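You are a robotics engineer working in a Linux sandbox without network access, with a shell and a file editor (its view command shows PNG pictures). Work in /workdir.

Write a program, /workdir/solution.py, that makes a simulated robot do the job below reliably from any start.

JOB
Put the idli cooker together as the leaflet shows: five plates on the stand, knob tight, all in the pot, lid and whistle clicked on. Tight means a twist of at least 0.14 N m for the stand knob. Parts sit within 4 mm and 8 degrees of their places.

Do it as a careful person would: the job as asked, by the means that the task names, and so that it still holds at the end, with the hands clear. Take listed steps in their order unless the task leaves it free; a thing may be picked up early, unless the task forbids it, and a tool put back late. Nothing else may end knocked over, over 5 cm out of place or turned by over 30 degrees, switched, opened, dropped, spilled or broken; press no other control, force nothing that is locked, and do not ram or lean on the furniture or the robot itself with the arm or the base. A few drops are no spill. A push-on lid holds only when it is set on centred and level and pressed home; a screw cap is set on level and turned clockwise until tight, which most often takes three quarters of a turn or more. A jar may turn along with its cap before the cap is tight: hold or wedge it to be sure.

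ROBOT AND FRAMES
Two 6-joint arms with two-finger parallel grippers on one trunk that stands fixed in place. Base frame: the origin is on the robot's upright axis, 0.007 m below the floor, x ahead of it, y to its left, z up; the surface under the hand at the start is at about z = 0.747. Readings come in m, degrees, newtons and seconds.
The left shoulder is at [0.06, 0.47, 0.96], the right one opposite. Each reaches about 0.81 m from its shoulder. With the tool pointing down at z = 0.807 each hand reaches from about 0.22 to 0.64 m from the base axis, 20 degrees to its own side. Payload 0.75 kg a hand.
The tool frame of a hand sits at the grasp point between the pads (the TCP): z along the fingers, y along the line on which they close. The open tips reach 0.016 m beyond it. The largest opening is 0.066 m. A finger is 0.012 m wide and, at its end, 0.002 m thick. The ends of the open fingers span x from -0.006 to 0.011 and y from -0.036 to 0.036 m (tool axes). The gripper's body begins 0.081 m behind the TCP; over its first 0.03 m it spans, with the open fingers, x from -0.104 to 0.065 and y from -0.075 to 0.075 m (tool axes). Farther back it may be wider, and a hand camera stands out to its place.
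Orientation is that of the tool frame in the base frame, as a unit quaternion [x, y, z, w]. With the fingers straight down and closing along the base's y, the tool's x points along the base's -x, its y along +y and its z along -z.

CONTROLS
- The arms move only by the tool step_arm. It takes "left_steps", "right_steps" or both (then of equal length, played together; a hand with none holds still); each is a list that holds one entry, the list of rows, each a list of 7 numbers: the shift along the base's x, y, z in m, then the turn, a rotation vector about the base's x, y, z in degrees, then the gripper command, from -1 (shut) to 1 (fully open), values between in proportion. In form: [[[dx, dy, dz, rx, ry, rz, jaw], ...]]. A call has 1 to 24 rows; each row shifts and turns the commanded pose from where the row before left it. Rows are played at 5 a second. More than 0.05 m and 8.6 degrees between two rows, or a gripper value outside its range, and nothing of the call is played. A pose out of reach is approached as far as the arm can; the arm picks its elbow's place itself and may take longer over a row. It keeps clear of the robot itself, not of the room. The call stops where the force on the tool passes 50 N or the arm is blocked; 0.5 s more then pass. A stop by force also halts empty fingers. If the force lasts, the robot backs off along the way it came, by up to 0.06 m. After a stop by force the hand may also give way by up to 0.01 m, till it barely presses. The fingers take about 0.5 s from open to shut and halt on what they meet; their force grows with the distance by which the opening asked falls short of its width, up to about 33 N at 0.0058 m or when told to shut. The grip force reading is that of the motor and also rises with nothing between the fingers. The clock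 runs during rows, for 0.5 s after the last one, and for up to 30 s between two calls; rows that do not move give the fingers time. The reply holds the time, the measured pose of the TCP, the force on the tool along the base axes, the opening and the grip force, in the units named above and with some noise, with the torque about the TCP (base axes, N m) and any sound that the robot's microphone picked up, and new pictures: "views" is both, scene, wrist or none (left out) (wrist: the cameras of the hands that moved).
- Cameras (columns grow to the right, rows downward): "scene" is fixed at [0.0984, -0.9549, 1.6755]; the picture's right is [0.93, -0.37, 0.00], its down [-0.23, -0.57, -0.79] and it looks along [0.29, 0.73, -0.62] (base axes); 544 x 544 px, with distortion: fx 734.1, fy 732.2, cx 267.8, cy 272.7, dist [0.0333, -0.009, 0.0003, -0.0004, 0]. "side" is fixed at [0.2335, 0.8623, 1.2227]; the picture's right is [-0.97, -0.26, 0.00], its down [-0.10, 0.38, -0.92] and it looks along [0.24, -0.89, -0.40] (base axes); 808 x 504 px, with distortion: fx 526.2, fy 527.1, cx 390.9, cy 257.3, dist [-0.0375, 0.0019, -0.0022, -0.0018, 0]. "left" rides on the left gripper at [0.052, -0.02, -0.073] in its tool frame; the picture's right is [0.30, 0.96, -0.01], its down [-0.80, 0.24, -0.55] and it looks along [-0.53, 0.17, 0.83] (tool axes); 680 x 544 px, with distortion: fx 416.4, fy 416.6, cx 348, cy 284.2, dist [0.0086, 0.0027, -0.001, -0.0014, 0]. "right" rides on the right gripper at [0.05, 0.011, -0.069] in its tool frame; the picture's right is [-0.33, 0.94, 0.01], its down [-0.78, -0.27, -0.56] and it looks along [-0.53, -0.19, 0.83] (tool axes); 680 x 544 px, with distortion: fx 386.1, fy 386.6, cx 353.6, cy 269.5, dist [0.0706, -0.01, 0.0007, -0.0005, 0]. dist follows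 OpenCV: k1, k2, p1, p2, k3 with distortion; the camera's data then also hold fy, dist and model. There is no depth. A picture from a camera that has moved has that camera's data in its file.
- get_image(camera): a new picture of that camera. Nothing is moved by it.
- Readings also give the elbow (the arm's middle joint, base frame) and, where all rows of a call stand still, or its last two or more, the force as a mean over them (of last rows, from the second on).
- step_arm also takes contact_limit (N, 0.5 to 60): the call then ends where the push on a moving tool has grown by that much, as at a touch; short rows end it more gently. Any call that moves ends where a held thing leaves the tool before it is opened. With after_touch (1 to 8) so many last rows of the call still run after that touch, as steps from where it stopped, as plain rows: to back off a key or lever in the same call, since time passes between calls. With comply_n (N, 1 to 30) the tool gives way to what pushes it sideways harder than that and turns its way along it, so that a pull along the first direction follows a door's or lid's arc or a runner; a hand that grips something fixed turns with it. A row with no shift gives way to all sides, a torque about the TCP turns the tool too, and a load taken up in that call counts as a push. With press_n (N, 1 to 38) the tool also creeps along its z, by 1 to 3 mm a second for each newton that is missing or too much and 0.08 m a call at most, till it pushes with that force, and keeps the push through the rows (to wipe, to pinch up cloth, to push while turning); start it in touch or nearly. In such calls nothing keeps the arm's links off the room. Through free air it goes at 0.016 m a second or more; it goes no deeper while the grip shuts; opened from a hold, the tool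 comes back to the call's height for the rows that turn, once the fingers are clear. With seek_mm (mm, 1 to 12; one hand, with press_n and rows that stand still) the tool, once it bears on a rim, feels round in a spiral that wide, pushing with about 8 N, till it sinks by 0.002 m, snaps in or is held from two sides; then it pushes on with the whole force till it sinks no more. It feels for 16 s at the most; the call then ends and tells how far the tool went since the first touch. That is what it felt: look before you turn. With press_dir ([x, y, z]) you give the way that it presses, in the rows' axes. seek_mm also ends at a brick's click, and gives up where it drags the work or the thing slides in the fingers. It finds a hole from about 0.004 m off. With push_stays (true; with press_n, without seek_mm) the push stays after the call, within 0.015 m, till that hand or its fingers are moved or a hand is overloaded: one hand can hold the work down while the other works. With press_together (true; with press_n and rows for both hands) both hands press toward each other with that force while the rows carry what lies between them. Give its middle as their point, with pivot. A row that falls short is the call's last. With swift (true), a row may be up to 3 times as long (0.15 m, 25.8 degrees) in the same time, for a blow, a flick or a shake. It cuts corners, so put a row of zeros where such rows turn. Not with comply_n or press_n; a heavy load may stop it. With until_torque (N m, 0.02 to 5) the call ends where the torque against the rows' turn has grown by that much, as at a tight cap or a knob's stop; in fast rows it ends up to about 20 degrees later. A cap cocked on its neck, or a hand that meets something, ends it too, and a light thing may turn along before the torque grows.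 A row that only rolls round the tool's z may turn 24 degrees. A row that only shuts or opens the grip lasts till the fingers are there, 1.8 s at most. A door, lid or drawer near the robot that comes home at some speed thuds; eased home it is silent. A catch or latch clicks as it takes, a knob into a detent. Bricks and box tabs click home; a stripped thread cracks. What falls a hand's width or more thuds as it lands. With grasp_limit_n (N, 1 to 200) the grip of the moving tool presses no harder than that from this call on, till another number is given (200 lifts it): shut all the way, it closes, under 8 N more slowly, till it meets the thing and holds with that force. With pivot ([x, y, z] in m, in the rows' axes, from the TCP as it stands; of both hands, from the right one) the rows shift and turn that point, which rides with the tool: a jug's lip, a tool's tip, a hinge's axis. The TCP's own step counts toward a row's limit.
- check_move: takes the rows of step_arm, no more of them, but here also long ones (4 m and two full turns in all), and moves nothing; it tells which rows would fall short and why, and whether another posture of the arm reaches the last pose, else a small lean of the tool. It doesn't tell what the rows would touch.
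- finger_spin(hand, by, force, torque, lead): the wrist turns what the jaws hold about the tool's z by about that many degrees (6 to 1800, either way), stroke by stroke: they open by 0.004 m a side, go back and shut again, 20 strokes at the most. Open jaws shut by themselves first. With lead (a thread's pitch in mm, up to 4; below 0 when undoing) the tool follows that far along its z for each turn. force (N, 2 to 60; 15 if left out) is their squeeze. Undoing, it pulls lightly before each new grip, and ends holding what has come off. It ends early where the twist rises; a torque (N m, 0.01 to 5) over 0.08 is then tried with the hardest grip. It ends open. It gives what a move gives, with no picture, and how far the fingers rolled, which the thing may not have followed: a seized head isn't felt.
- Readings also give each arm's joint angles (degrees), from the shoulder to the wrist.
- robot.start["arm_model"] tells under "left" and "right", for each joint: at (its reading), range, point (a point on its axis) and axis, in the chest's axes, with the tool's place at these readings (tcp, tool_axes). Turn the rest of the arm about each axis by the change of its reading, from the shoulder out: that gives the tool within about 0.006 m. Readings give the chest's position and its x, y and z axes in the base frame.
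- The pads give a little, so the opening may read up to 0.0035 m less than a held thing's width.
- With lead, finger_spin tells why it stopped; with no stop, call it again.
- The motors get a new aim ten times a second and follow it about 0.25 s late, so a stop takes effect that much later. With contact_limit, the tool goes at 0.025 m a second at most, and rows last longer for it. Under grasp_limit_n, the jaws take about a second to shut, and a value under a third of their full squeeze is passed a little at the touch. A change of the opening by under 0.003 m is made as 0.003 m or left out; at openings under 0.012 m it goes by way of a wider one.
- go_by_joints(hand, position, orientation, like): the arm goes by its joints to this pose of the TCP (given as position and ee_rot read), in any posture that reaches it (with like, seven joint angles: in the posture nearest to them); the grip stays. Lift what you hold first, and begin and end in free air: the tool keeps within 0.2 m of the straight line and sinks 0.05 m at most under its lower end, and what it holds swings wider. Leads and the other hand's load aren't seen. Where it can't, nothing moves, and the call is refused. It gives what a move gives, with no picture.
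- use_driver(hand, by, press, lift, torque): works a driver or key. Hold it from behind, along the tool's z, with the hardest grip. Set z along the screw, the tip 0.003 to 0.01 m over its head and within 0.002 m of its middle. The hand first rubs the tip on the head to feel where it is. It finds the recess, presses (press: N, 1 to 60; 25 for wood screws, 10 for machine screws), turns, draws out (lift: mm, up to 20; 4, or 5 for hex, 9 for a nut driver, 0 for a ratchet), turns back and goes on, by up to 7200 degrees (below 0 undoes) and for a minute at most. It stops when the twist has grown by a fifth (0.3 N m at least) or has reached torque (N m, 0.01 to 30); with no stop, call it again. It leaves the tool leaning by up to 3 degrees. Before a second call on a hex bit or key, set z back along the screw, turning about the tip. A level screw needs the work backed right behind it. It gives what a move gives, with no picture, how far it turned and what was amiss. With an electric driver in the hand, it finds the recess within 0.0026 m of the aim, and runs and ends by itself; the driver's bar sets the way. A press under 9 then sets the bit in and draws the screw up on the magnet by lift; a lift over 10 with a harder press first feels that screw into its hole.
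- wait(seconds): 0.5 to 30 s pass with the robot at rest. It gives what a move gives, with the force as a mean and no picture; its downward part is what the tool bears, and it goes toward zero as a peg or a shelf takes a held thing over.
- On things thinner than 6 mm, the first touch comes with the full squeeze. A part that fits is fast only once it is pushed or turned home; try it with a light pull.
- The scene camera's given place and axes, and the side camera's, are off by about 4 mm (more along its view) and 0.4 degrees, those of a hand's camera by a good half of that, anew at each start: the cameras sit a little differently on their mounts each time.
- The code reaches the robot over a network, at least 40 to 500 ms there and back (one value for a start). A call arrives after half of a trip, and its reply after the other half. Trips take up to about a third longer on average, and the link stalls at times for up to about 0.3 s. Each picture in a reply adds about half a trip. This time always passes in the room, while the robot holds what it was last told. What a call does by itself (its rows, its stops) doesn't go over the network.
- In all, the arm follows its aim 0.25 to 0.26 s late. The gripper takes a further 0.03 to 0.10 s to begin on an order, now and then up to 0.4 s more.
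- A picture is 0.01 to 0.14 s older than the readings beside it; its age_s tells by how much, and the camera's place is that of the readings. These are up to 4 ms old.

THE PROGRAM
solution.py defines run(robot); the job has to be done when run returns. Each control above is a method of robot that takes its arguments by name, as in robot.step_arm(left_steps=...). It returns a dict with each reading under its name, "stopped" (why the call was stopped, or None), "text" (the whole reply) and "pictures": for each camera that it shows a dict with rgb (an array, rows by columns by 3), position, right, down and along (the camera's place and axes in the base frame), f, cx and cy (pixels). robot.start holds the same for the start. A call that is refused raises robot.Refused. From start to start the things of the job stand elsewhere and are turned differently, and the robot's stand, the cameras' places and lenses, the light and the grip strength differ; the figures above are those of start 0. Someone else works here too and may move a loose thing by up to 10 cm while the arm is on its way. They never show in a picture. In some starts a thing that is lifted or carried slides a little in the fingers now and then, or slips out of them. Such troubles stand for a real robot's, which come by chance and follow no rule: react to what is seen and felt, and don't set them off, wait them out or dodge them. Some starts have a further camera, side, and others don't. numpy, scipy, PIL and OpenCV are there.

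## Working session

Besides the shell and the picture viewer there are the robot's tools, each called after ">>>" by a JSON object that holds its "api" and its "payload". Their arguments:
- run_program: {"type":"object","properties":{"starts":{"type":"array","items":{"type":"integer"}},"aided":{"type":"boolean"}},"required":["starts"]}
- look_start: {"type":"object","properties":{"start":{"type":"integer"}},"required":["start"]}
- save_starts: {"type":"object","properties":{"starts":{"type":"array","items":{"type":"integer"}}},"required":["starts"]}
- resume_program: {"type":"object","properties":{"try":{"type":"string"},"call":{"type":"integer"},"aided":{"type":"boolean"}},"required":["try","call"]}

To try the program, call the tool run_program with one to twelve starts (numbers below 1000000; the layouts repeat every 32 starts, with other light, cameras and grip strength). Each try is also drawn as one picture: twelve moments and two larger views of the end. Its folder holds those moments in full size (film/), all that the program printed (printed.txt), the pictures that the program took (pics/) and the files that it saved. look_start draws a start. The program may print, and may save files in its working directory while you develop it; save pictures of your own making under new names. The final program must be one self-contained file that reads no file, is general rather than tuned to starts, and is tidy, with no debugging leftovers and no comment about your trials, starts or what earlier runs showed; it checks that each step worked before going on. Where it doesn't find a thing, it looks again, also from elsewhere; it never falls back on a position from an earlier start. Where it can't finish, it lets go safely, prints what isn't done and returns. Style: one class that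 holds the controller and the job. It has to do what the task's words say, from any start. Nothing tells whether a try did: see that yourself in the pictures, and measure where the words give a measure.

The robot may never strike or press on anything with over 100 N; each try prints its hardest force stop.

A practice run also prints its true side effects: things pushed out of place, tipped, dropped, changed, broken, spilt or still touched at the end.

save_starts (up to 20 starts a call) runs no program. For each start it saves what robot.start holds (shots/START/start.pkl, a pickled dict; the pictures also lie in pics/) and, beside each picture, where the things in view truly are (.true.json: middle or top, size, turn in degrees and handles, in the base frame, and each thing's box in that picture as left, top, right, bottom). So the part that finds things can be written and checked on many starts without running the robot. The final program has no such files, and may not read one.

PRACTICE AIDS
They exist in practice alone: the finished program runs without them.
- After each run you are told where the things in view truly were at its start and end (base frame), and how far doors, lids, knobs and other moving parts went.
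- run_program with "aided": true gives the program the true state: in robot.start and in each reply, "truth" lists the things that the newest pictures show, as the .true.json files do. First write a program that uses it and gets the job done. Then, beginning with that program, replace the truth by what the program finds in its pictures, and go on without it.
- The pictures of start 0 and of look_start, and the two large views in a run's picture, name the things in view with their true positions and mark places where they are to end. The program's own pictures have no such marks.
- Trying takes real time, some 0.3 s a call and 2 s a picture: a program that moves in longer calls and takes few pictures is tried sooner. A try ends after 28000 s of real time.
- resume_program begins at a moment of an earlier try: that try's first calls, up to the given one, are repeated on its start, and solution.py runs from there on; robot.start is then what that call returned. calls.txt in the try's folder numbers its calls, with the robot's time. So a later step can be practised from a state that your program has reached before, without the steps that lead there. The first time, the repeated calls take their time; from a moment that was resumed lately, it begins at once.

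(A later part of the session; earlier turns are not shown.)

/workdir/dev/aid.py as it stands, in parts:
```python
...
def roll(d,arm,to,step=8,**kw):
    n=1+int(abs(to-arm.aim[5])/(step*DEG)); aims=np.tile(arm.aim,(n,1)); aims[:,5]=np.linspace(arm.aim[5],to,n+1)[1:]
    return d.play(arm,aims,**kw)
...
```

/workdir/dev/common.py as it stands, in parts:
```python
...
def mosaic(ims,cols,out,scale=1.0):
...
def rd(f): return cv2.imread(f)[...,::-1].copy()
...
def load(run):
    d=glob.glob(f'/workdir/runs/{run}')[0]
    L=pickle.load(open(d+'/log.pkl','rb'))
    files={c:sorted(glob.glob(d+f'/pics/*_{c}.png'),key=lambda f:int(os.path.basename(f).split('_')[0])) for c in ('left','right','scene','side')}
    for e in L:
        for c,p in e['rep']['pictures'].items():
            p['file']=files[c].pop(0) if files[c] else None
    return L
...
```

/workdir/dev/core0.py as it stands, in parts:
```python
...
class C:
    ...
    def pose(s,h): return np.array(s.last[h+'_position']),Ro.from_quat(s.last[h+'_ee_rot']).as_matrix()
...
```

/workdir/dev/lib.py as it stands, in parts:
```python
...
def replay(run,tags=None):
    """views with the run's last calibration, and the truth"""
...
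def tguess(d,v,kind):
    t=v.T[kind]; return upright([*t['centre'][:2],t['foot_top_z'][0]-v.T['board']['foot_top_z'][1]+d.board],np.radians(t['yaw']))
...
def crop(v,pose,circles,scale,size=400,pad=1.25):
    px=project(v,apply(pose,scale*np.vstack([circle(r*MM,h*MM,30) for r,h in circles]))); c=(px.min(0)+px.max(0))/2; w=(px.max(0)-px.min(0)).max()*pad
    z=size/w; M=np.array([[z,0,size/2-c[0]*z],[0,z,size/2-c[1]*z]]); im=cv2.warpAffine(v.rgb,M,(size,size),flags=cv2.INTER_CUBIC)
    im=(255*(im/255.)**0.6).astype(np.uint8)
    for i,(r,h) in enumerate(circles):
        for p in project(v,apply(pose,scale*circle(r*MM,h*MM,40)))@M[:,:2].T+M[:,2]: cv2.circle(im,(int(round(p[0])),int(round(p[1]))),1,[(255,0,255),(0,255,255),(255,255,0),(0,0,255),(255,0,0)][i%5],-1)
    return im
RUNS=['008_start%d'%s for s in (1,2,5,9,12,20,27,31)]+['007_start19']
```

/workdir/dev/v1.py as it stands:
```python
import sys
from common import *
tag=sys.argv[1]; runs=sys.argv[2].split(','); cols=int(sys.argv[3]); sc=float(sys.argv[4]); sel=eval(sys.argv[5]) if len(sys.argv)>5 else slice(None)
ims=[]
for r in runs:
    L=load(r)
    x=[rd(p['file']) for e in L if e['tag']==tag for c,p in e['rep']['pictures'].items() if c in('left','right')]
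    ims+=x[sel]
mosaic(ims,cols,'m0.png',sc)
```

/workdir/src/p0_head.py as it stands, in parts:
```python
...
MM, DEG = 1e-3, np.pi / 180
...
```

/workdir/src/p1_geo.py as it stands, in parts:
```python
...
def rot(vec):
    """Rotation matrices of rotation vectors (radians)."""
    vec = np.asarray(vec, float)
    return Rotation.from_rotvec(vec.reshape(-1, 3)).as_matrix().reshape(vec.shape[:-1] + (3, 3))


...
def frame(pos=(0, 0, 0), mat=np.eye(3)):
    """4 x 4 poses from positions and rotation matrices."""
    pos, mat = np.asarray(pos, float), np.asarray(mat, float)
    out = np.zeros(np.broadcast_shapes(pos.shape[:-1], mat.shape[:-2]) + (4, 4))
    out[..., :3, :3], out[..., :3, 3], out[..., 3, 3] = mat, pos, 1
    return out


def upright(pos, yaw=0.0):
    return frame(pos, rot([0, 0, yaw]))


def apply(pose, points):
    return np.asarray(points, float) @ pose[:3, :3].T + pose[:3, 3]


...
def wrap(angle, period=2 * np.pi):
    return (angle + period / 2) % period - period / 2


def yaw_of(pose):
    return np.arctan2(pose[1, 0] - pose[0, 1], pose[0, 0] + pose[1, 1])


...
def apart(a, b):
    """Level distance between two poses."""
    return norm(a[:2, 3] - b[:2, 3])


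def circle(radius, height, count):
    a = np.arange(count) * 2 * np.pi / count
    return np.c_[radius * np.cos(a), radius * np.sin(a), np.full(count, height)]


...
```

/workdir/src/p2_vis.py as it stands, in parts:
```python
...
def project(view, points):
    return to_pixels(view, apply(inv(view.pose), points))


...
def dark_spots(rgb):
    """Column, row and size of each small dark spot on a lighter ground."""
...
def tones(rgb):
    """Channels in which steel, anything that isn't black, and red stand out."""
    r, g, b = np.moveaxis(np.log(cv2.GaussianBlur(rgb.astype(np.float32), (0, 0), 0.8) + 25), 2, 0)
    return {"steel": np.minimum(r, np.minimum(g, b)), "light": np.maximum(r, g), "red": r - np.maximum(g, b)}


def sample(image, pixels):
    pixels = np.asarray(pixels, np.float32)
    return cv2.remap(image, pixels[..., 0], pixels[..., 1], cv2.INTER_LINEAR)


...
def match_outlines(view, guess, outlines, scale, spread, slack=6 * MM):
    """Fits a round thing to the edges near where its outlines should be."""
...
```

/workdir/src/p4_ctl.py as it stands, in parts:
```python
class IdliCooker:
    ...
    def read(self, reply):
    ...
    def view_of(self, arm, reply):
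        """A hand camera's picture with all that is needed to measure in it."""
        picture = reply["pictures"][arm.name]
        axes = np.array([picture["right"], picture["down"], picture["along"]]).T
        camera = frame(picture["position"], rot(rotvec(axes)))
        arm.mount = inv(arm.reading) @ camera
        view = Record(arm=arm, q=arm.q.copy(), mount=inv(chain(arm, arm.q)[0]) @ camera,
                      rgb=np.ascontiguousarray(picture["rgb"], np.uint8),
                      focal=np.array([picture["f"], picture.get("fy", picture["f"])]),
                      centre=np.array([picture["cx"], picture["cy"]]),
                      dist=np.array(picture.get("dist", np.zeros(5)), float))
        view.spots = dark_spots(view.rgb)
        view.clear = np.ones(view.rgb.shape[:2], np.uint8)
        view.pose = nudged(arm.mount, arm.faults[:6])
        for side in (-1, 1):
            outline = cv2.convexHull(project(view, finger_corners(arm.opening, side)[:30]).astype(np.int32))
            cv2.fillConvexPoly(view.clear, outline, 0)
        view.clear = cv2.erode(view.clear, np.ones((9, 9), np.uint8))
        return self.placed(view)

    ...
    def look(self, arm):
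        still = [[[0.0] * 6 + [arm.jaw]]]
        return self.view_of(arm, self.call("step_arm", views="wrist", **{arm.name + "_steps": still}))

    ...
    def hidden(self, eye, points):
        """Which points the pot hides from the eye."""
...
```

```bash
cd /workdir && cat dev/e5.py dev/e6.py dev/e7.py dev/e8.py dev/e9.py; ls runs; ls runs/008_start5 runs/008_start5/pics | head -80
```

```text
def main(d):
    setup(d,1); L=d.left; S=d.get('stand'); d.tag='job'
    for n,p in enumerate(d.plates):
        pos=p.place.pose[:3,3]
        heading=az(L,pos)+wrap(yaw_of(p.place.pose)+60*DEG*(n%2)-az(L,pos),120*DEG)
        pick(d,L,p,17*MM,heading,0,0.036)
        v=d.look(L); f=match_holes(v,d.tool(L)@L.grip,d.scale,np.r_[np.full(3,3*MM),np.full(3,3*DEG)])
        if f:
            g=inv(d.tool(L))@f.pose; d.say('in hand',f.holes,f.miss,gap(g,L.grip)*[1e3,1e3,1e3,57,57,57]); L.grip=g
        H=az(L,S.place.pose[:3,3])
        yaw=yaw_of(p.place.pose)+H-heading
        off=[0,1.5,2.5,3.5,4.5][n]*MM
        at=lambda z:upright(S.place.pose[:3,3]+[off,0,z*MM*d.scale],yaw)@inv(L.grip)
        d.say('travel',d.travel(L,at(145)),err(d,L,at(145)))
        d.say('settle',d.settle(L,at(136)),err(d,L,at(136)))
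        end=max(8+20*n,26)
        for z in list(range(130,95,-6))+[end+10,end+4,end]:
            if z<end: continue
            d.straight(L,at(z),0.03); d.say('z',z,err(d,L,at(z)),d.LOG[-1]['rep']['left_ft_force'])
            if err(d,L,at(z))[2]>10: break
        shot(d,['stand'])
        d.set_opening(L,0.036); L.held=None; p.place=Record(pose=at(end)@L.grip)
        d.straight(L,at(150)); shot(d,['stand','plate'])
def F(d,a): r=d.LOG[-1]['rep']; return r[a.name+'_ft_force'],r[a.name+'_torque']
def main(d):
    setup(d,2); d.park(d.right); L=d.left; S=d.get('stand'); d.tag='job'
    for n,p in enumerate(d.plates):
        pos=p.place.pose[:3,3]
        heading=az(L,pos)+wrap(yaw_of(p.place.pose)-az(L,pos),120*DEG)
        pick(d,L,p,18*MM,heading,0,0.036)
        H=az(L,S.place.pose[:3,3])
        yaw=yaw_of(p.place.pose)+H-heading
        at=lambda z:upright(S.place.pose[:3,3]+[0,0,z*MM*d.scale],yaw)@inv(L.grip)
        d.say('travel',d.travel(L,at(145)),err(d,L,at(145)))
        d.say('settle',d.settle(L,at(136),1*MM),err(d,L,at(136)))
        end=max(13+20*n,24)
        for z in [122,105,end]:
            d.straight(L,at(z),0.03); d.say('z',z,err(d,L,at(z)),*F(d,L))
        d.set_opening(L,0.036); L.held=None; p.place=Record(pose=at(end)@L.grip)
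        d.straight(L,at(150))
    shot(d,['stand'])
    S.place.pose=d.X@tpose([t for t in d.truth if t['name']=='idli stand'][0])
    K=d.get('knob')
    FINGERTIP[0]=0
    pick(d,L,K,7*MM,best_heading(d,L,K,7*MM,0,0.045),0,0.045)
    d.look(L)
    at=lambda z:frame(S.place.pose[:3,3]+[0,0,z*MM*d.scale+L.grip[2,3]],hand_axes(H,0.))
    d.say('travel',d.travel(L,at(145)),err(d,L,at(145)))
    d.say('settle',d.settle(L,at(136)),err(d,L,at(136)))
    d.look(L)
    d.save('knob')
    for z in (133,130,127,124,121):
        d.straight(L,at(z),0.02); d.say('z',z,err(d,L,at(z)),*F(d,L))
        if err(d,L,at(z))[2]>4: break
    shot(d,['knob','stand']); d.look(L)
    for i in range(2):
        r=d.call('finger_spin',hand='left',by=360,lead=1.5); d.say(err(d,L,at(121)))
        shot(d,['knob','stand']); d.look(L)
def main(d):
    L=d.left; S=d.get('stand'); K=d.get('knob'); H=az(L,S.place.pose[:3,3])
    at=lambda z:frame(S.place.pose[:3,3]+[0,0,z*MM*d.scale+L.grip[2,3]],d.tool(L)[:3,:3])
    for z in (130,126):
        d.straight(L,at(z),0.02); d.say('z',z,err(d,L,at(z)),*F(d,L))
    for i in range(9):
        sl=L.slack.copy(); dq=lean(d,L,0.010 if i<6 else 0.025)
        for a in np.arange(160,-161,-160 if i<5 else -40)[1:]:
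            if L.aim[5]>a*DEG:
                roll(d,L,a*DEG); f=F(d,L); d.call('get_image',camera='scene') if i>=5 or a==-160 else 0
                d.say(i,'roll',a,'%.1f'%((L.aim-L.q)[5]/DEG),err(d,L,at(121))[:3],f[0][2],f[1][2],T(d,'idli stand')[0][1:],T(d,'stand knob')[0][0][2],T(d,'stand knob')[0][1])
                if f[1][2]>0.33: d.say(d.call('wait',seconds=1)['text'][:400]); d.play(L,[L.aim-dq]); L.slack=sl; d.set_opening(L,0.040); d.save('tight'); return
        d.play(L,L.aim-np.linspace(0,1,4)[1:,None]*dq); L.slack=sl
        d.set_opening(L,0.040); roll(d,L,160*DEG,20); d.set_opening(L,0)
    d.look(L); d.save('tight')
def down(d,L,at,zs,lim=4):
    for z in zs:
        d.straight(L,at(z),0.03); e=err(d,L,at(z)); d.say('z',z,e,F(d,L)[0])
        if e[2]>lim: break
def main(d):
    L=d.left; S=d.get('stand'); K=d.get('knob'); P=d.get('pot'); LID=d.get('lid'); W=d.get('whistle')
    L.held=None; d.straight(L,raised(d.tool(L),0.05)); shot(d,[])
    retruth(d,S)
    S.parts=[(p,frame([0,0,(11+20*i)*MM])) for i,p in enumerate(d.plates)]+[(K,frame([0,0,0.121]))]
    def sync():
        for p,s in S.parts: p.place=Record(pose=S.place.pose@s)
    sync()
    # pot by its rim
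    c=P.place.pose[:3,3]; best=[]
    for a in np.arange(0,360,15)*DEG:
        for sgn in (1,-1):
            for t in (0,10,20,30,40):
                axes=hand_axes(a+sgn*90*DEG,t*DEG)
                G=frame(c+[0.0715*np.cos(a),0.0715*np.sin(a),0.151-0.010]-axes@[0.003,0,0],axes)
                if leeway(L,joints_for(L,raised(G,.04)))>0 and d.room(L,G,hand_points(.03),[P])>0.01: best.append((t,a,G))
    t,a,G=min(best,key=lambda b:b[0]); d.say('pot grasp',t,a/DEG)
    d.set_opening(L,0.03); d.travel(L,raised(G,.04),[P]); d.settle(L,raised(G,.035),2*MM); d.look(L); d.straight(L,G,.04); d.settle(L,G,1*MM); d.set_opening(L,0)
    d.say('width',L.opening,err(d,L,G)); L.held=P; L.grip=inv(d.tool(L))@P.place.pose
    d.straight(L,raised(G,.02),.03); d.say('lift',err(d,L,raised(G,.02)),*F(d,L)); d.settle(L,raised(G,.02),2*MM); shot(d,['pot']); d.look(L)
    y=yaw_of(P.place.pose)
    for xy,dy in (((0.575,0.15),10),((0.55,0.33),30),((0.44,0.40),45)):
        at=lambda z:upright([*xy,d.board+z*MM],y+dy*DEG)@inv(L.grip)
        d.straight(L,at(20),.06); d.say('via',err(d,L,at(20))); shot(d,['pot'])
    down(d,L,at,(10,6,3,0,-3,-6),3)
    shot(d,['pot']); d.set_opening(L,0.03); L.held=None; d.straight(L,raised(d.tool(L),0.06)); shot(d,['pot','stand']); retruth(d,P); retruth(d,S); sync()
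    # stack
    h=best_heading(d,L,S,127*MM,0,0.045); d.things=[t for t in d.things if t.kind not in ('knob',)]
    pick(d,L,S,127*MM,h,0,0.045); d.say(*F(d,L)); shot(d,['stand'])
    yaw=yaw_of(S.place.pose)-h+az(L,P.place.pose[:3,3])
    at=lambda z:upright(P.place.pose[:3,3]+[0,0,z*MM],yaw)@inv(L.grip)
    d.say('travel',d.travel(L,at(175)),err(d,L,at(175))); d.settle(L,at(160),1*MM); shot(d,['stand','pot']); d.look(L)
    down(d,L,at,(140,120,90,60,30,15,10,7,4,1,-2)); d.look(L)
    d.set_opening(L,0.045); L.held=None; d.straight(L,raised(d.tool(L),0.07)); d.look(L); shot(d,['stand','pot','knob','plate'],'left')
    S.place.pose=raised(P.place.pose,0.003); sync()
    # lid, through a put-down
    pick(d,L,LID,24*MM,az(L,LID.place.pose[:3,3]),15*DEG,0.045); d.say(*F(d,L)); d.look(L)
    at=lambda z:upright([0.40,0.16,d.board+z*MM],yaw_of(LID.place.pose)+15*DEG)@inv(L.grip)
    d.travel(L,at(30)); down(d,L,at,(10,6,3,0,-3,-6),3); d.set_opening(L,0.045); L.held=None; d.straight(L,raised(d.tool(L),0.07)); shot(d,['lid','pot']); retruth(d,LID); retruth(d,P)
    pick(d,L,LID,24*MM,az(L,LID.place.pose[:3,3]),0,0.045); d.look(L)
    at=lambda z:upright(P.place.pose[:3,3]+[0,0,z*MM],yaw_of(LID.place.pose)+30*DEG)@inv(L.grip)
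    d.say('travel',d.travel(L,at(175)),err(d,L,at(175))); d.settle(L,at(158),0.7*MM); shot(d,['lid','pot']); d.look(L)
    d.save('lid')
    down(d,L,at,(154,151,148,145,143,141,139,137),6); shot(d,['lid','pot']); d.look(L)
def down(d,L,at,zs,lim=4):
    for z in zs:
        n=len(d.sounds); d.straight(L,at(z),0.03); e=err(d,L,at(z)); d.say('z',z,e,F(d,L)[0])
        if e[2]>lim or len(d.sounds)>n: break
def main(d):
    L=d.left; S=d.get('stand'); P=d.get('pot'); LID=d.get('lid'); W=d.get('whistle')
    at=lambda z:upright(P.place.pose[:3,3]+[0,0.003,z*MM],yaw_of(LID.place.pose)+30*DEG)@inv(L.grip)
    d.settle(L,at(161))
    down(d,L,at,(158,156,154,152,150,148,146,144),9); shot(d,['lid','pot'])
    d.straight(L,raised(d.tool(L),0.004)); d.set_opening(L,0.045); L.held=None; d.straight(L,raised(d.tool(L),0.07)); shot(d,['lid','pot']); retruth(d,LID); d.look(L)
    pick(d,L,W,5*MM,az(L,W.place.pose[:3,3]),0,0.04); d.look(L)
    at=lambda z:upright(LID.place.pose[:3,3]+[0,0.0015,z*MM],yaw_of(W.place.pose)+50*DEG)@inv(L.grip)
    d.say('travel',d.travel(L,at(70)),err(d,L,at(70))); d.settle(L,at(53)); d.look(L); shot(d,['lid','whistle'],'left')
    down(d,L,at,(50,48,46,44,42,40,38,36,34,32),9); shot(d,['lid','whistle'],'left')
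    d.straight(L,raised(d.tool(L),0.004)); d.set_opening(L,0.045); L.held=None; d.straight(L,raised(d.tool(L),0.05)); shot(d,['lid','whistle'],'left')
    retruth(d,W); d.set_opening(L,0.004)
    R=d.tool(L)[:3,:3]; at=lambda z:frame(W.place.pose[:3,3]+[0,0,z*MM]-R@[0.0033,0,0.016],R)
    d.straight(L,at(28)); d.settle(L,at(24))
    for z in (22,20,19,18,17,16,15,15,15):
        d.straight(L,at(z),0.03); d.say('z',z,err(d,L,at(z)),F(d,L)[0]); f=F(d,L)[0][2]; d.call('get_image',camera='left'); d.say(T(d,'whistle'),T(d,'idli pot lid'))
        if f>33: break
    d.straight(L,raised(d.tool(L),0.06)); shot(d,['lid','whistle'],'left')
003_start0
004_start0
005_start0
005_start12
005_start17
005_start25
005_start30
005_start4
006_start0
007_start19
008_start1
008_start12
008_start2
008_start20
008_start27
008_start31
008_start5
008_start9
009_start5
010_start5
011_start28
012_start28
013_start28
014_start28
015_start28
016_start28
017_start28
runs/008_start5:
calls.txt
film
film.png
log.pkl
out.txt
pics
printed.txt
solution.py

runs/008_start5/pics:
000_left.json
000_left.png
000_right.json
000_right.png
000_scene.json
000_scene.png
000_side.json
000_side.png
004_left.json
004_left.png
006_left.json
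006_left.png
009_left.json
009_left.png
011_left.json
011_left.png
015_left.json
015_left.png
018_left.json
018_left.png
021_left.json
021_left.png
024_left.json
024_left.png
026_left.json
026_left.png
030_left.json
030_left.png
032_left.json
032_left.png
035_left.json
035_left.png
040_left.json
040_left.png
043_left.json
043_left.png
045_left.json
045_left.png
048_left.json
048_left.png
051_left.json
051_left.png
053_left.json
053_left.png
060_right.json
060_right.png
062_right.json
062_right.png
065_right.json
065_right.png
068_right.json
068_right.png
070_right.json
070_right.png
073_right.json
073_right.png
075_right.json
075_right.png
078_right.json
078_right.png
082_right.json
082_right.png
084_right.json
084_right.png
088_right.json
088_right.png
090_right.json
090_right.png
094_right.json
```

View /workdir/start0/pics/000_scene.png

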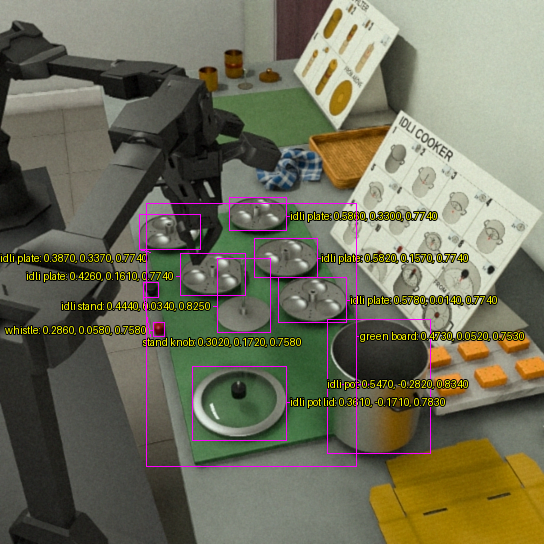

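```bash
cd /workdir/dev && python3 v1.py over 008_start2,008_start27 4 0.5 && echo ok
```

```text
ok
```

View /workdir/dev/m0.png

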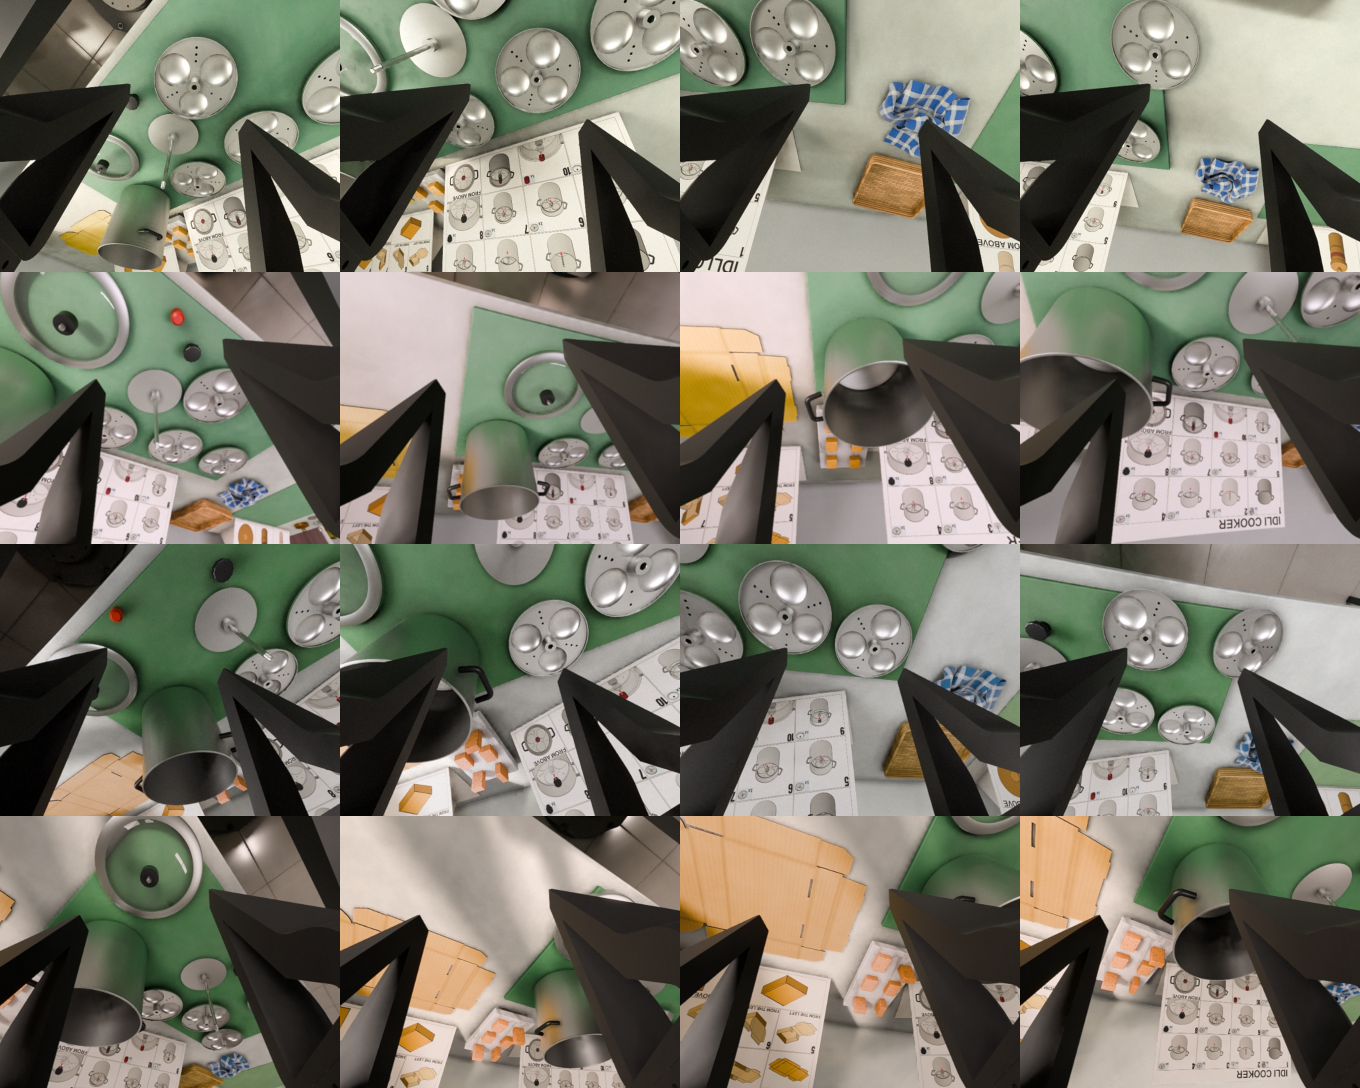

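```bash
cd /workdir && cat >> src/p0_head.py <<'EOF'
OUTLINES = {                                                      # tone, its change outward, circles (radius, height)
    "stand": [("steel", -1, [(50.8, 2.6)])],
    "knob": [("light", 1, [(8.5, -0.6), (12.95, 11.3), (12.85, 20.7)])],
    "whistle": [("red", -1, [(8.9, 0), (9, 16.5), (5.55, 20.7)])],
    "lid": [("steel", 1, [(62.1, 10.9)]), ("steel", -1, [(76.5, 8.3)]), ("light", 1, [(12.05, 21.2), (12.2, 37.4)])],
    "pot": [("steel", 1, [(70.1, 150.1)]), ("steel", -1, [(72.7, 149.9)])]}

# The part of the counter that is searched
CELL = 2 * MM
GROUND = np.moveaxis(np.mgrid[0.14:0.78:CELL, -0.56:0.8:CELL], 0, 2)
EOF
cat >> src/p2_vis.py <<'EOF'


def ground_pixels(view, height):
    """The pixels that show the counter's cells at that height, and which cells are in sight."""
    pixels = project(view, np.dstack([GROUND, np.full(GROUND.shape[:2], height)]))
    return pixels, sample(view.clear, pixels) > 0


def find_rings(view, kind, floor, scale):
    """Likely places of a steel thing, from the circles in the picture."""
    score = 0
    for tone, sign, ((radius, height),) in OUTLINES[kind][:2]:
        pixels, in_sight = ground_pixels(view, floor + height * MM * scale)
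        flat = cv2.GaussianBlur(sample(view.tones[tone], pixels), (0, 0), 0.7)
        slope = cv2.Sobel(flat, -1, 1, 0) + 1j * cv2.Sobel(flat, -1, 0, 1)
        strength = abs(slope) / (abs(slope) + 0.25) * cv2.erode(in_sight.astype(np.uint8), np.ones((5, 5)))
        down, across = np.mgrid[-44:45, -44:45]
        ring = np.exp(-0.5 * (np.hypot(across, down) - radius * MM * scale / CELL) ** 2 / 0.7**2)
        for order, part in product((1, 3), (np.cos, np.sin)):
            kernel = sign * ring / ring.sum() * part(order * np.arctan2(down, across))
            score += cv2.filter2D((strength * part(order * np.angle(slope))).astype(np.float32), -1, kernel)
    peaks = np.nonzero((score == cv2.dilate(score, np.ones((15, 15)))) & (score > 0.15))
    return [frame([*xy, floor]) for xy in GROUND[peaks][np.argsort(-score[peaks])[:3]]]


def find_blobs(view, kind, floor, scale):
    """Likely places of the black knob or the red whistle, from the patches in the picture."""
    tone, sign, circles = OUTLINES[kind][0]
    pixels, in_sight = ground_pixels(view, floor + 11 * MM)
    flat = -sign * sample(view.tones[tone], pixels)
    size = circles[1][0] * MM * scale / CELL
    reach = np.hypot(*np.mgrid[-18:19, -18:19]) / size
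    inside = cv2.blur(flat, (int(size) | 1,) * 2)
    around = np.sort([np.roll(flat, (int(x), int(y)), (0, 1)) for x, y, _ in circle(2.1 * size, 0, 12).round()], 0)[-3]
    score = cv2.GaussianBlur(inside - around, (0, 0), size / 3) * cv2.erode(in_sight.astype(np.uint8), np.uint8(reach < 1))
    peaks = np.nonzero((score == cv2.dilate(score, np.ones((15, 15)))) & (score > 0.2))
    return [frame([*xy, floor]) for xy in GROUND[peaks][np.argsort(-score[peaks])[:4]]]
EOF
python3 - <<'EOF'
import re
s=open('/workdir/src/p4_ctl.py').read()
s=s.replace("view.spots = dark_spots(view.rgb)\n","view.spots, view.tones = dark_spots(view.rgb), tones(view.rgb)\n")
open('/workdir/src/p4_ctl.py','w').write(s)
EOF
cat > dev/g1.py <<'EOF'
from lib import *
import time,sys
SP=np.r_[.01,.01,1*MM,np.full(3,.3*DEG)]
res={k:[[],[],0] for k in OUTLINES}
t0=time.time()
for run in RUNS:
    d,V=replay(run,('over',))
    T=V[-1].T
    for v in V:
        v.T=T
        for kind in OUTLINES:
            if kind not in T: continue
            g=tguess(d,v,kind)
            top=apply(g,[0,0,OUTLINES[kind][0][2][0][1]*MM])
            vis=sample(v.clear,project(v,top[None,None]))[0,0] and not d.hidden(v.pose[:3,3],top[None])[0]
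            hit=False
            for i,p in enumerate((find_blobs if kind in('knob','whistle') else find_rings)(v,kind,d.board,d.scale)):
                m=match_outlines(v,p,OUTLINES[kind],d.scale,SP)
                if not m: continue
                ok=apart(m.pose,g)<0.025; hit|=ok
                res[kind][0 if ok else 1].append((round(m.share,2),int(m.count),i,run[4:],v.k,m.pose[:2,3].round(2)))
            if vis and not hit: res[kind][2]+=1
print(time.time()-t0)
for k,(a,b,miss) in res.items():
    print(k,'true',len(a),'missed',miss,'rank>0',sum(x[2]>0 for x in a)); print('  ',sorted([(float(x[0]),x[1]) for x in a])[::2])
    print('  false',len(b),*['%.2f %d %s %d %s;'%(x[0],x[1],x[3],x[4],x[5]) for x in sorted(b,key=lambda x:-x[0])[:7]])
EOF
cd dev && python3 g1.py
```

```text
27.070621728897095
stand true 34 missed 3 rank>0 4
   [(0.76, 68), (0.79, 46), (0.8, 72), (0.82, 41), (0.82, 74), (0.83, 40), (0.84, 47), (0.84, 76), (0.86, 38), (0.87, 48), (0.87, 62), (0.88, 36), (0.88, 79), (0.89, 80), (0.9, 81), (0.91, 39), (0.92, 22)]
  false 181 0.87 67 start19 3 [0.42 0.19]; 0.66 23 start31 44 [0.55 0.08]; 0.59 27 start1 54 [ 0.43 -0.19]; 0.56 50 start1 50 [0.57 0.28]; 0.52 21 start12 9 [0.58 0.31]; 0.50 22 start20 49 [0.59 0.08]; 0.48 23 start2 9 [0.5  0.33];
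knob true 15 missed 6 rank>0 7
   [(0.21, 20), (0.35, 32), (0.41, 32), (0.68, 63), (0.73, 67), (0.83, 76), (0.85, 67), (0.89, 57)]
  false 234 0.77 72 start5 3 [ 0.4  -0.06]; 0.75 68 start27 52 [ 0.35 -0.07]; 0.74 70 start1 52 [ 0.43 -0.19]; 0.74 70 start2 45 [ 0.41 -0.14]; 0.72 66 start9 48 [ 0.31 -0.24]; 0.69 65 start20 3 [ 0.39 -0.09]; 0.67 63 start2 45 [ 0.69 -0.25];
whistle true 16 missed 0 rank>0 0
   [(0.53, 50), (0.71, 67), (0.73, 52), (0.73, 67), (0.75, 69), (0.79, 73), (0.8, 74), (0.82, 75)]
  false 57 0.55 52 start19 56 [0.77 0.03]; 0.54 51 start20 51 [ 0.78 -0.2 ]; 0.50 47 start5 3 [ 0.41 -0.07]; 0.49 45 start2 43 [0.33 0.01]; 0.49 45 start20 51 [ 0.48 -0.06]; 0.48 45 start9 46 [0.77 0.57]; 0.48 31 start20 47 [ 0.48 -0.06];
lid true 35 missed 1 rank>0 1
   [(0.5, 95), (0.52, 24), (0.59, 20), (0.67, 150), (0.69, 189), (0.72, 48), (0.73, 37), (0.74, 193), (0.75, 162), (0.77, 50), (0.78, 32), (0.79, 27), (0.81, 54), (0.81, 193), (0.82, 223), (0.85, 175), (0.93, 64), (0.95, 38)]
  false 178 0.35 21 start12 9 [0.57 0.28]; 0.32 59 start5 9 [0.33 0.31]; 0.32 39 start5 51 [0.75 0.09]; 0.30 20 start9 48 [ 0.18 -0.2 ]; 0.29 78 start2 9 [0.66 0.54]; 0.29 21 start27 3 [0.2 0.1]; 0.29 78 start31 42 [0.65 0.46];
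pot true 36 missed 0 rank>0 0
   [(0.42, 48), (0.48, 67), (0.49, 65), (0.5, 47), (0.52, 80), (0.55, 47), (0.56, 73), (0.58, 35), (0.59, 61), (0.6, 29), (0.62, 60), (0.63, 39), (0.64, 74), (0.65, 102), (0.67, 44), (0.7, 55), (0.71, 128), (0.72, 108)]
  false 174 0.36 53 start9 46 [0.58 0.23]; 0.35 40 start1 9 [0.57 0.55]; 0.35 23 start20 9 [0.65 0.52]; 0.31 45 start31 9 [0.61 0.44]; 0.30 13 start12 3 [0.58 0.07]; 0.29 53 start12 42 [0.58 0.23]; 0.28 45 start31 7 [0.69 0.45];
```

```bash
cd /workdir/dev && cat > g2.py <<'EOF'
from lib import *
SP=np.r_[.01,.01,1*MM,np.full(3,.3*DEG)]
ims=[]
for kind in ('knob','whistle'):
  out=[]
  for run in RUNS:
    d,V=replay(run,('over',))
    T=V[-1].T
    for v in V:
        v.T=T
        if kind not in T: continue
        g=tguess(d,v,kind); top=apply(g,[0,0,.011]); px=project(v,top[None,None])
        if not (sample(v.clear,px)[0,0] and not d.hidden(v.pose[:3,3],top[None])[0]): continue
        ms=[match_outlines(v,p,OUTLINES[kind],d.scale,SP) for p in find_blobs(v,kind,d.board,d.scale)]
        ms=[m for m in ms if m and apart(m.pose,g)<.025]
        p=ms[0].pose if ms else g
        px=project(v,apply(p,circle(.005,.016,12))[None])
        val=np.median(sample(v.tones[OUTLINES[kind][0][0]],px))
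        im=crop(v,p,OUTLINES[kind][0][2][:1],d.scale,150,5); cv2.putText(im,'%.2f %.2f %.2f'%(ms[0].share if ms else 0,val,norm(top-v.pose[:3,3])),(2,12),0,.45,(255,255,0),1); ims.append(im)
mosaic(ims,9,'m0.png')
EOF
python3 g2.py
```

```text
(no output)
```

View /workdir/dev/m0.png

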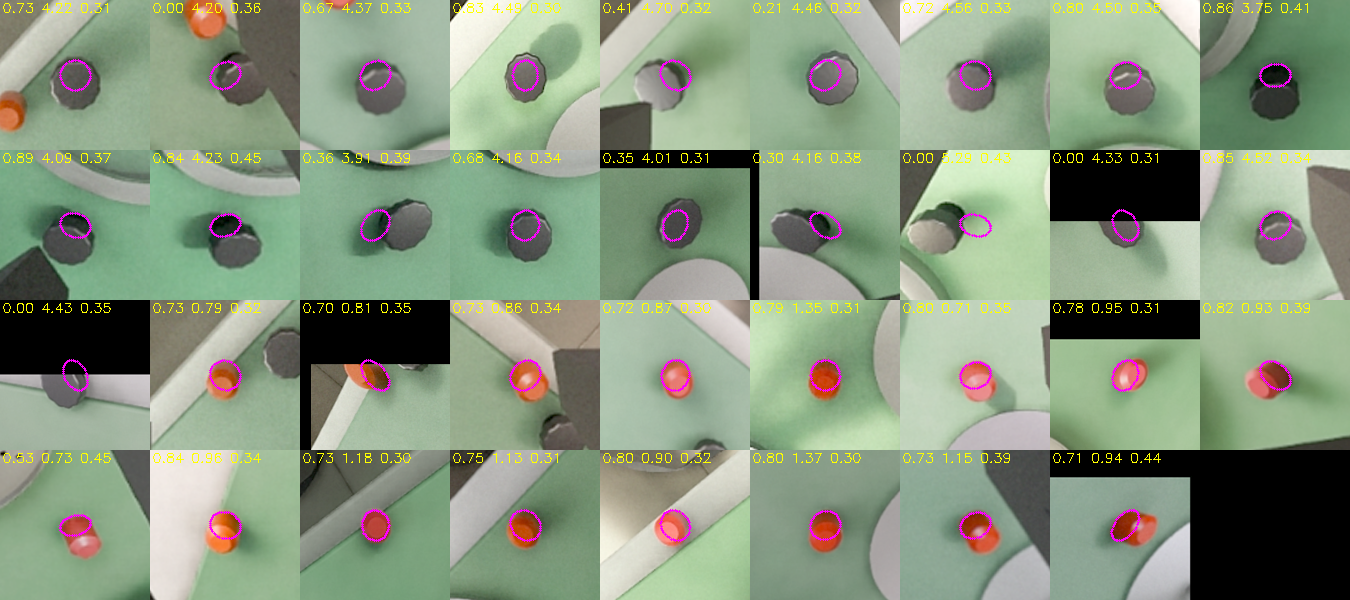

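```bash
cd /workdir/dev && python3 - <<'EOF'
s=open('/workdir/src/p2_vis.py').read()
s=s.replace('''    """Channels in which steel, anything that isn't black, and red stand out."""''','''    """Channels in which steel, anything but black plastic, the whistle and the board stand out."""''')
s=s.replace('''    return {"steel": np.minimum(r, np.minimum(g, b)), "light": np.maximum(r, g), "red": r - np.maximum(g, b)}''','''    return {"steel": np.minimum(r, np.minimum(g, b)), "light": np.maximum(r, g) + 1.5 * abs(g - r),
            "red": r - np.maximum(g, b), "green": g - np.maximum(r, (r + b) / 2)}''')
open('/workdir/src/p2_vis.py','w').write(s)
s=open('g1.py').read()
s=s.replace("                if not m: continue\n","                if not m or m.pose[0,3]>.66 or (kind in('knob','whistle') and 'lid' in T and apart(m.pose,tguess(d,v,'lid'))<.07): continue\n")
open('g1.py','w').write(s)
EOF
python3 g1.py | grep -A2 -E "^(knob|whistle|lid)"
```

```text
knob true 15 missed 6 rank>0 6
   [(0.18, 17), (0.67, 63), (0.72, 66), (0.79, 50), (0.81, 76), (0.82, 77), (0.84, 79), (0.87, 69)]
  false 145 0.55 36 start19 9 [0.59 0.67]; 0.53 46 start12 46 [ 0.6  -0.11]; 0.51 48 start1 3 [ 0.41 -0.12]; 0.51 48 start9 9 [0.6  0.52]; 0.50 47 start12 3 [ 0.15 -0.01]; 0.48 45 start2 7 [0.57 0.51]; 0.45 42 start5 51 [0.55 0.08];
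whistle true 16 missed 0 rank>0 0
   [(0.53, 50), (0.71, 67), (0.73, 52), (0.73, 67), (0.75, 69), (0.79, 73), (0.8, 74), (0.82, 75)]
  false 12 0.49 45 start2 43 [0.33 0.01]; 0.49 45 start20 51 [ 0.48 -0.06]; 0.48 31 start20 47 [ 0.48 -0.06]; 0.43 40 start9 46 [0.29 0.03]; 0.43 40 start20 3 [ 0.49 -0.06]; 0.40 37 start12 3 [0.33 0.05]; 0.40 38 start20 49 [ 0.48 -0.06];
lid true 35 missed 1 rank>0 1
   [(0.5, 94), (0.52, 24), (0.58, 130), (0.62, 140), (0.7, 179), (0.72, 48), (0.73, 37), (0.73, 198), (0.75, 42), (0.76, 152), (0.77, 92), (0.78, 32), (0.8, 61), (0.81, 54), (0.82, 223), (0.84, 49), (0.93, 64), (0.95, 38)]
  false 104 0.38 70 start5 9 [0.33 0.31]; 0.35 21 start12 9 [0.57 0.28]; 0.32 86 start31 42 [0.58 0.24]; 0.30 20 start9 48 [ 0.18 -0.2 ]; 0.29 67 start1 3 [0.23 0.08]; 0.29 21 start27 3 [0.2 0.1]; 0.28 47 start2 7 [0.65 0.55];
```

```bash
cd /workdir/dev && cat > g3.py <<'EOF'
from lib import *
ims=[];hs=[]
for run in RUNS[:8]:
    d,V=replay(run)
    T=V[-1].T
    seen=np.zeros(GROUND.shape[:2]); green=seen.copy()
    for v in V:
        px,ok=ground_pixels(v,d.board); ok&=norm(GROUND-v.pose[:2,3],axis=2)<1.5*(v.pose[2,3]-d.board)
        seen+=ok; green+=ok&(sample(v.tones['green'],px)>0.15)
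    im=np.dstack([np.clip(seen*20,0,100),255*green/np.maximum(seen,1),0*seen]).astype(np.uint8)
    b=T['board']; c=apply(upright(b['centre'],np.radians(b['yaw'])),np.array([[1,1,0],[1,-1,0],[-1,-1,0],[-1,1,0]])*b['size']/2)
    cv2.polylines(im,[((c[:,:2]-GROUND[0,0])/CELL)[:,::-1].astype(np.int32)],True,(255,255,255))
    ims.append(im)
    # pot unwrapped at handle height
    n=0
    for v in V:
        if v.tag!='close pot': continue
        v.T=T; g=tguess(d,v,'pot'); m=match_outlines(v,g,OUTLINES['pot'],d.scale,np.r_[.01,.01,3*MM,np.full(3,.3*DEG)],.012)
        P=upright(m.pose[:3,3],yaw_of(g))
        for z in (.128,):
            gx=np.moveaxis(np.mgrid[-.12:.12:.001,-.12:.12:.001],0,2); px=project(v,apply(P,d.scale*np.dstack([gx,np.full((240,240),z)])))
            hs.append(sample(v.rgb,px))
mosaic(ims,4,'m0.png',.5); mosaic(hs,8,'m1.png',.7)
a=cv2.imread('m0.png'); b=cv2.imread('m1.png'); w=max(a.shape[1],b.shape[1]); cv2.imwrite('m0.png',np.vstack([np.pad(x,((0,0),(0,w-x.shape[1]),(0,0))) for x in(a,b)]))
EOF
python3 g3.py
```

```text
(no output)
```

View /workdir/dev/m0.png

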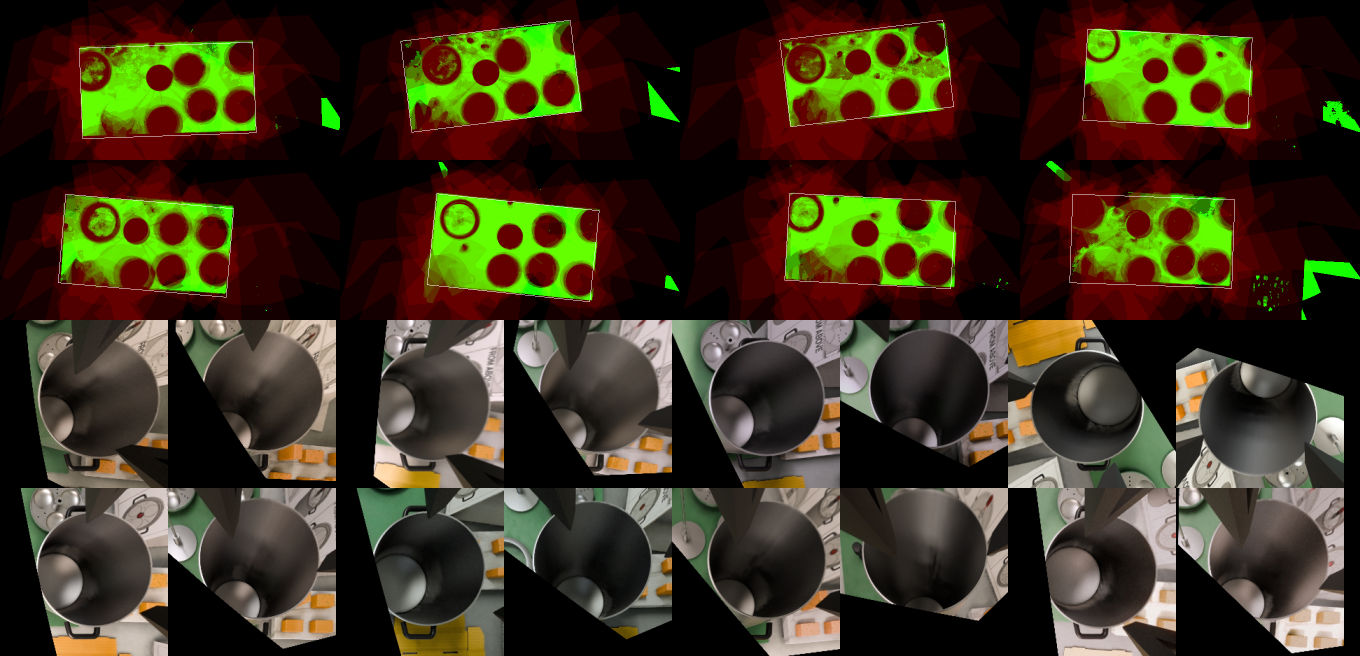

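```bash
cd /workdir/dev && grep -h "in hand" ../runs/009_start5/out.txt ../runs/010_start5/out.txt | cut -c1-150; cat > g4.py <<'EOF'
from lib import *
def handle_scores(d,v,pose,z,X,Y):
    u=np.array([[X,y,1,0] for y in np.linspace(-16,16,7)]+[[x,s*Y,0,1] for x in (80,85,90) for s in (-1,1)])
    pts=np.array([np.c_[u[:,:2]+k*7.5*u[:,2:],np.full(len(u),z)] for k in (-1,0,1)])*MM*d.scale
    yaws=np.arange(0,360,3)*DEG
    w=np.einsum('yij,kpj->kypi',rot(yaws[:,None]*[0,0,1]),pts)+pose[:3,3]
    px=project(v,w).reshape(3,-1,2)
    ok=sample(v.clear,px).all(0)
    val=sample(v.tones['light'],px)
    return (np.clip(np.minimum(val[0],val[2])-val[1],0,.6)*ok).reshape(2,60,-1).sum((0,2))
D=[]
for run in RUNS:
    d,V=replay(run,('close pot','over')); T=V[-1].T
    for v in V:
        v.T=T; g=tguess(d,v,'pot'); m=match_outlines(v,g,OUTLINES['pot'],d.scale,np.r_[.01,.01,3*MM,np.full(3,.3*DEG)],.012)
        if m and m.share>.45 and m.count>40: v.tones={'light':v.tones['light']}; D.append((d,v,m.pose,yaw_of(g),run))
def tot(z,X,Y): return sum(np.roll(handle_scores(d,v,p,z,X,Y),-int(round(y/DEG/3))+2)[:5].max() for d,v,p,y,r in D)
print([(z,X,round(tot(z,X,23))) for z in (122,126,130,134) for X in (94,97,100)])
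print([(Y,round(tot(128,97,Y))) for Y in (18,20,22,24,26)])
print([(r[9:],round(wrap(s.argmax()*3-y/DEG,180)),round(float(s.max()),1)) for d,v,p,y,r in D for s in [handle_scores(d,v,p,128,97,22)]])
EOF
python3 g4.py
```

```text
[38 t85] in hand [1 5 6] 1.4872892812222402 [-0.2  0.4 -0.9 -5.8 -0.5 -0.9]
[107 t182] in hand [0 1 2 3 4 6 7 8] 0.14099350273060374 [-0.2  0.1 -0.  -0.1 -0.3  0.1]
[133 t222] in hand [0 1 2 8] 0.2974780129683618 [-1.2  1.  -5.4 -8.6 -5.5  0.1]
[165 t266] in hand [0 1 2 3 4 5 6 8] 0.11349912724734203 [ 0.   0.1 -0.3 -0.1  0.1 -0.1]
[(122, 94, 165), (122, 97, 122), (122, 100, 79), (126, 94, 170), (126, 97, 70), (126, 100, 62), (130, 94, 122), (130, 97, 78), (130, 100, 64), (134, 94, 84), (134, 97, 71), (134, 100, 65)]
[(18, 73), (20, 85), (22, 84), (24, 67), (26, 61)]
[('1', 5, 2.2), ('1', 2, 1.6), ('1', -7, 4.9), ('1', -1, 1.9), ('1', 74, 2.0), ('1', -4, 1.6), ('1', 26, 2.5), ('2', 7, 3.2), ('2', 7, 2.0), ('2', -2, 2.3), ('2', 4, 3.5), ('2', -2, 3.0), ('2', -5, 1.3), ('5', 6, 1.3), ('5', 0, 2.3), ('5', -6, 5.7), ('5', -30, 1.8), ('5', 39, 3.3), ('5', 66, 1.5), ('9', 11, 5.1), ('9', -7, 0.7), ('9', -1, 3.6), ('9', 2, 2.1), ('9', -1, 1.6), ('9', -61, 1.2), ('12', -21, 0.8), ('12', -3, 1.8), ('12', 0, 2.4), ('12', 0, 1.3), ('20', -8, 1.3), ('20', -35, 2.4), ('20', 4, 2.0), ('20', -2, 3.0), ('20', 67, 1.8), ('27', -22, 0.6), ('27', 65, 1.8), ('27', -1, 2.0), ('27', 26, 1.5), ('27', 77, 0.8), ('31', -23, 1.2), ('31', 4, 1.3), ('31', -2, 1.8), ('31', 19, 0.8), ('19', 12, 0.8), ('19', 3, 2.1), ('19', -3, 3.2), ('19', 54, 2.4), ('19', 51, 0.7)]
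```

```bash
cd /workdir/dev && python3 - <<'EOF'
s=open('g4.py').read()
s=s[:s.index("print([(z,X")]+'''
b=max((tot(z,X,Y),z,X,Y) for z in (119,121,123,125,127) for X in (90,92,94) for Y in (19,21)); print(b); _,z,X,Y=b
print([(r[9:],round(wrap(s.argmax()*3-y/DEG,180)),round(float(s.max()),1)) for d,v,p,y,r in D for s in [handle_scores(d,v,p,z,X,Y)] if abs(wrap(s.argmax()*3-y/DEG,180))>4])
for run in RUNS:
    x=[(handle_scores(d,v,p,z,X,Y),y) for d,v,p,y,r in D if r==run]; s=sum(a**2 for a,_ in x); print(run,len(x),round(wrap(s.argmax()*3-x[0][1]/DEG,180)),round(s.max()),round(np.roll(s,-s.argmax())[6:-6].max()),end='; ')
'''
open('g4.py','w').write(s)
EOF
python3 g4.py
cat > g5.py <<'EOF'
from lib import *
ims=[]
for run in ('009_start5','011_start28','014_start28','015_start28'):
    L=load(run)
    x=[(k,p['file']) for k,e in enumerate(L) for c,p in e['rep']['pictures'].items() if c=='left' and e['rep'].get('left_width',1)<0.03 and e['name']=='step_arm']
    for k,f in x[:{'009':2,'011':2,'014':8,'015':2}[run[:3]]]:
        im=rd(f); cv2.putText(im,'%s %d'%(run[:3],k),(5,30),0,1,(255,0,0),2); ims.append(im)
mosaic(ims,5,'m0.png',.42)
EOF
python3 g5.py
```

```text
(np.float32(200.28796), 125, 92, 21)
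[('5', 48, 1.9), ('9', 8, 4.9), ('9', 62, 0.8), ('12', 69, 1.0), ('20', 67, 1.9), ('27', 62, 2.1), ('27', 11, 2.5), ('27', -88, 0.8), ('31', -11, 3.0), ('19', 66, 1.4)]
008_start1 7 -1 147 13; 008_start2 6 1 175 10; 008_start5 6 -3 106 9; 008_start9 6 -1 249 14; 008_start12 4 0 83 7; 008_start20 5 1 144 5; 008_start27 5 -1 42 5; 008_start31 4 1 60 4; 007_start19 5 0 86 4; 
```

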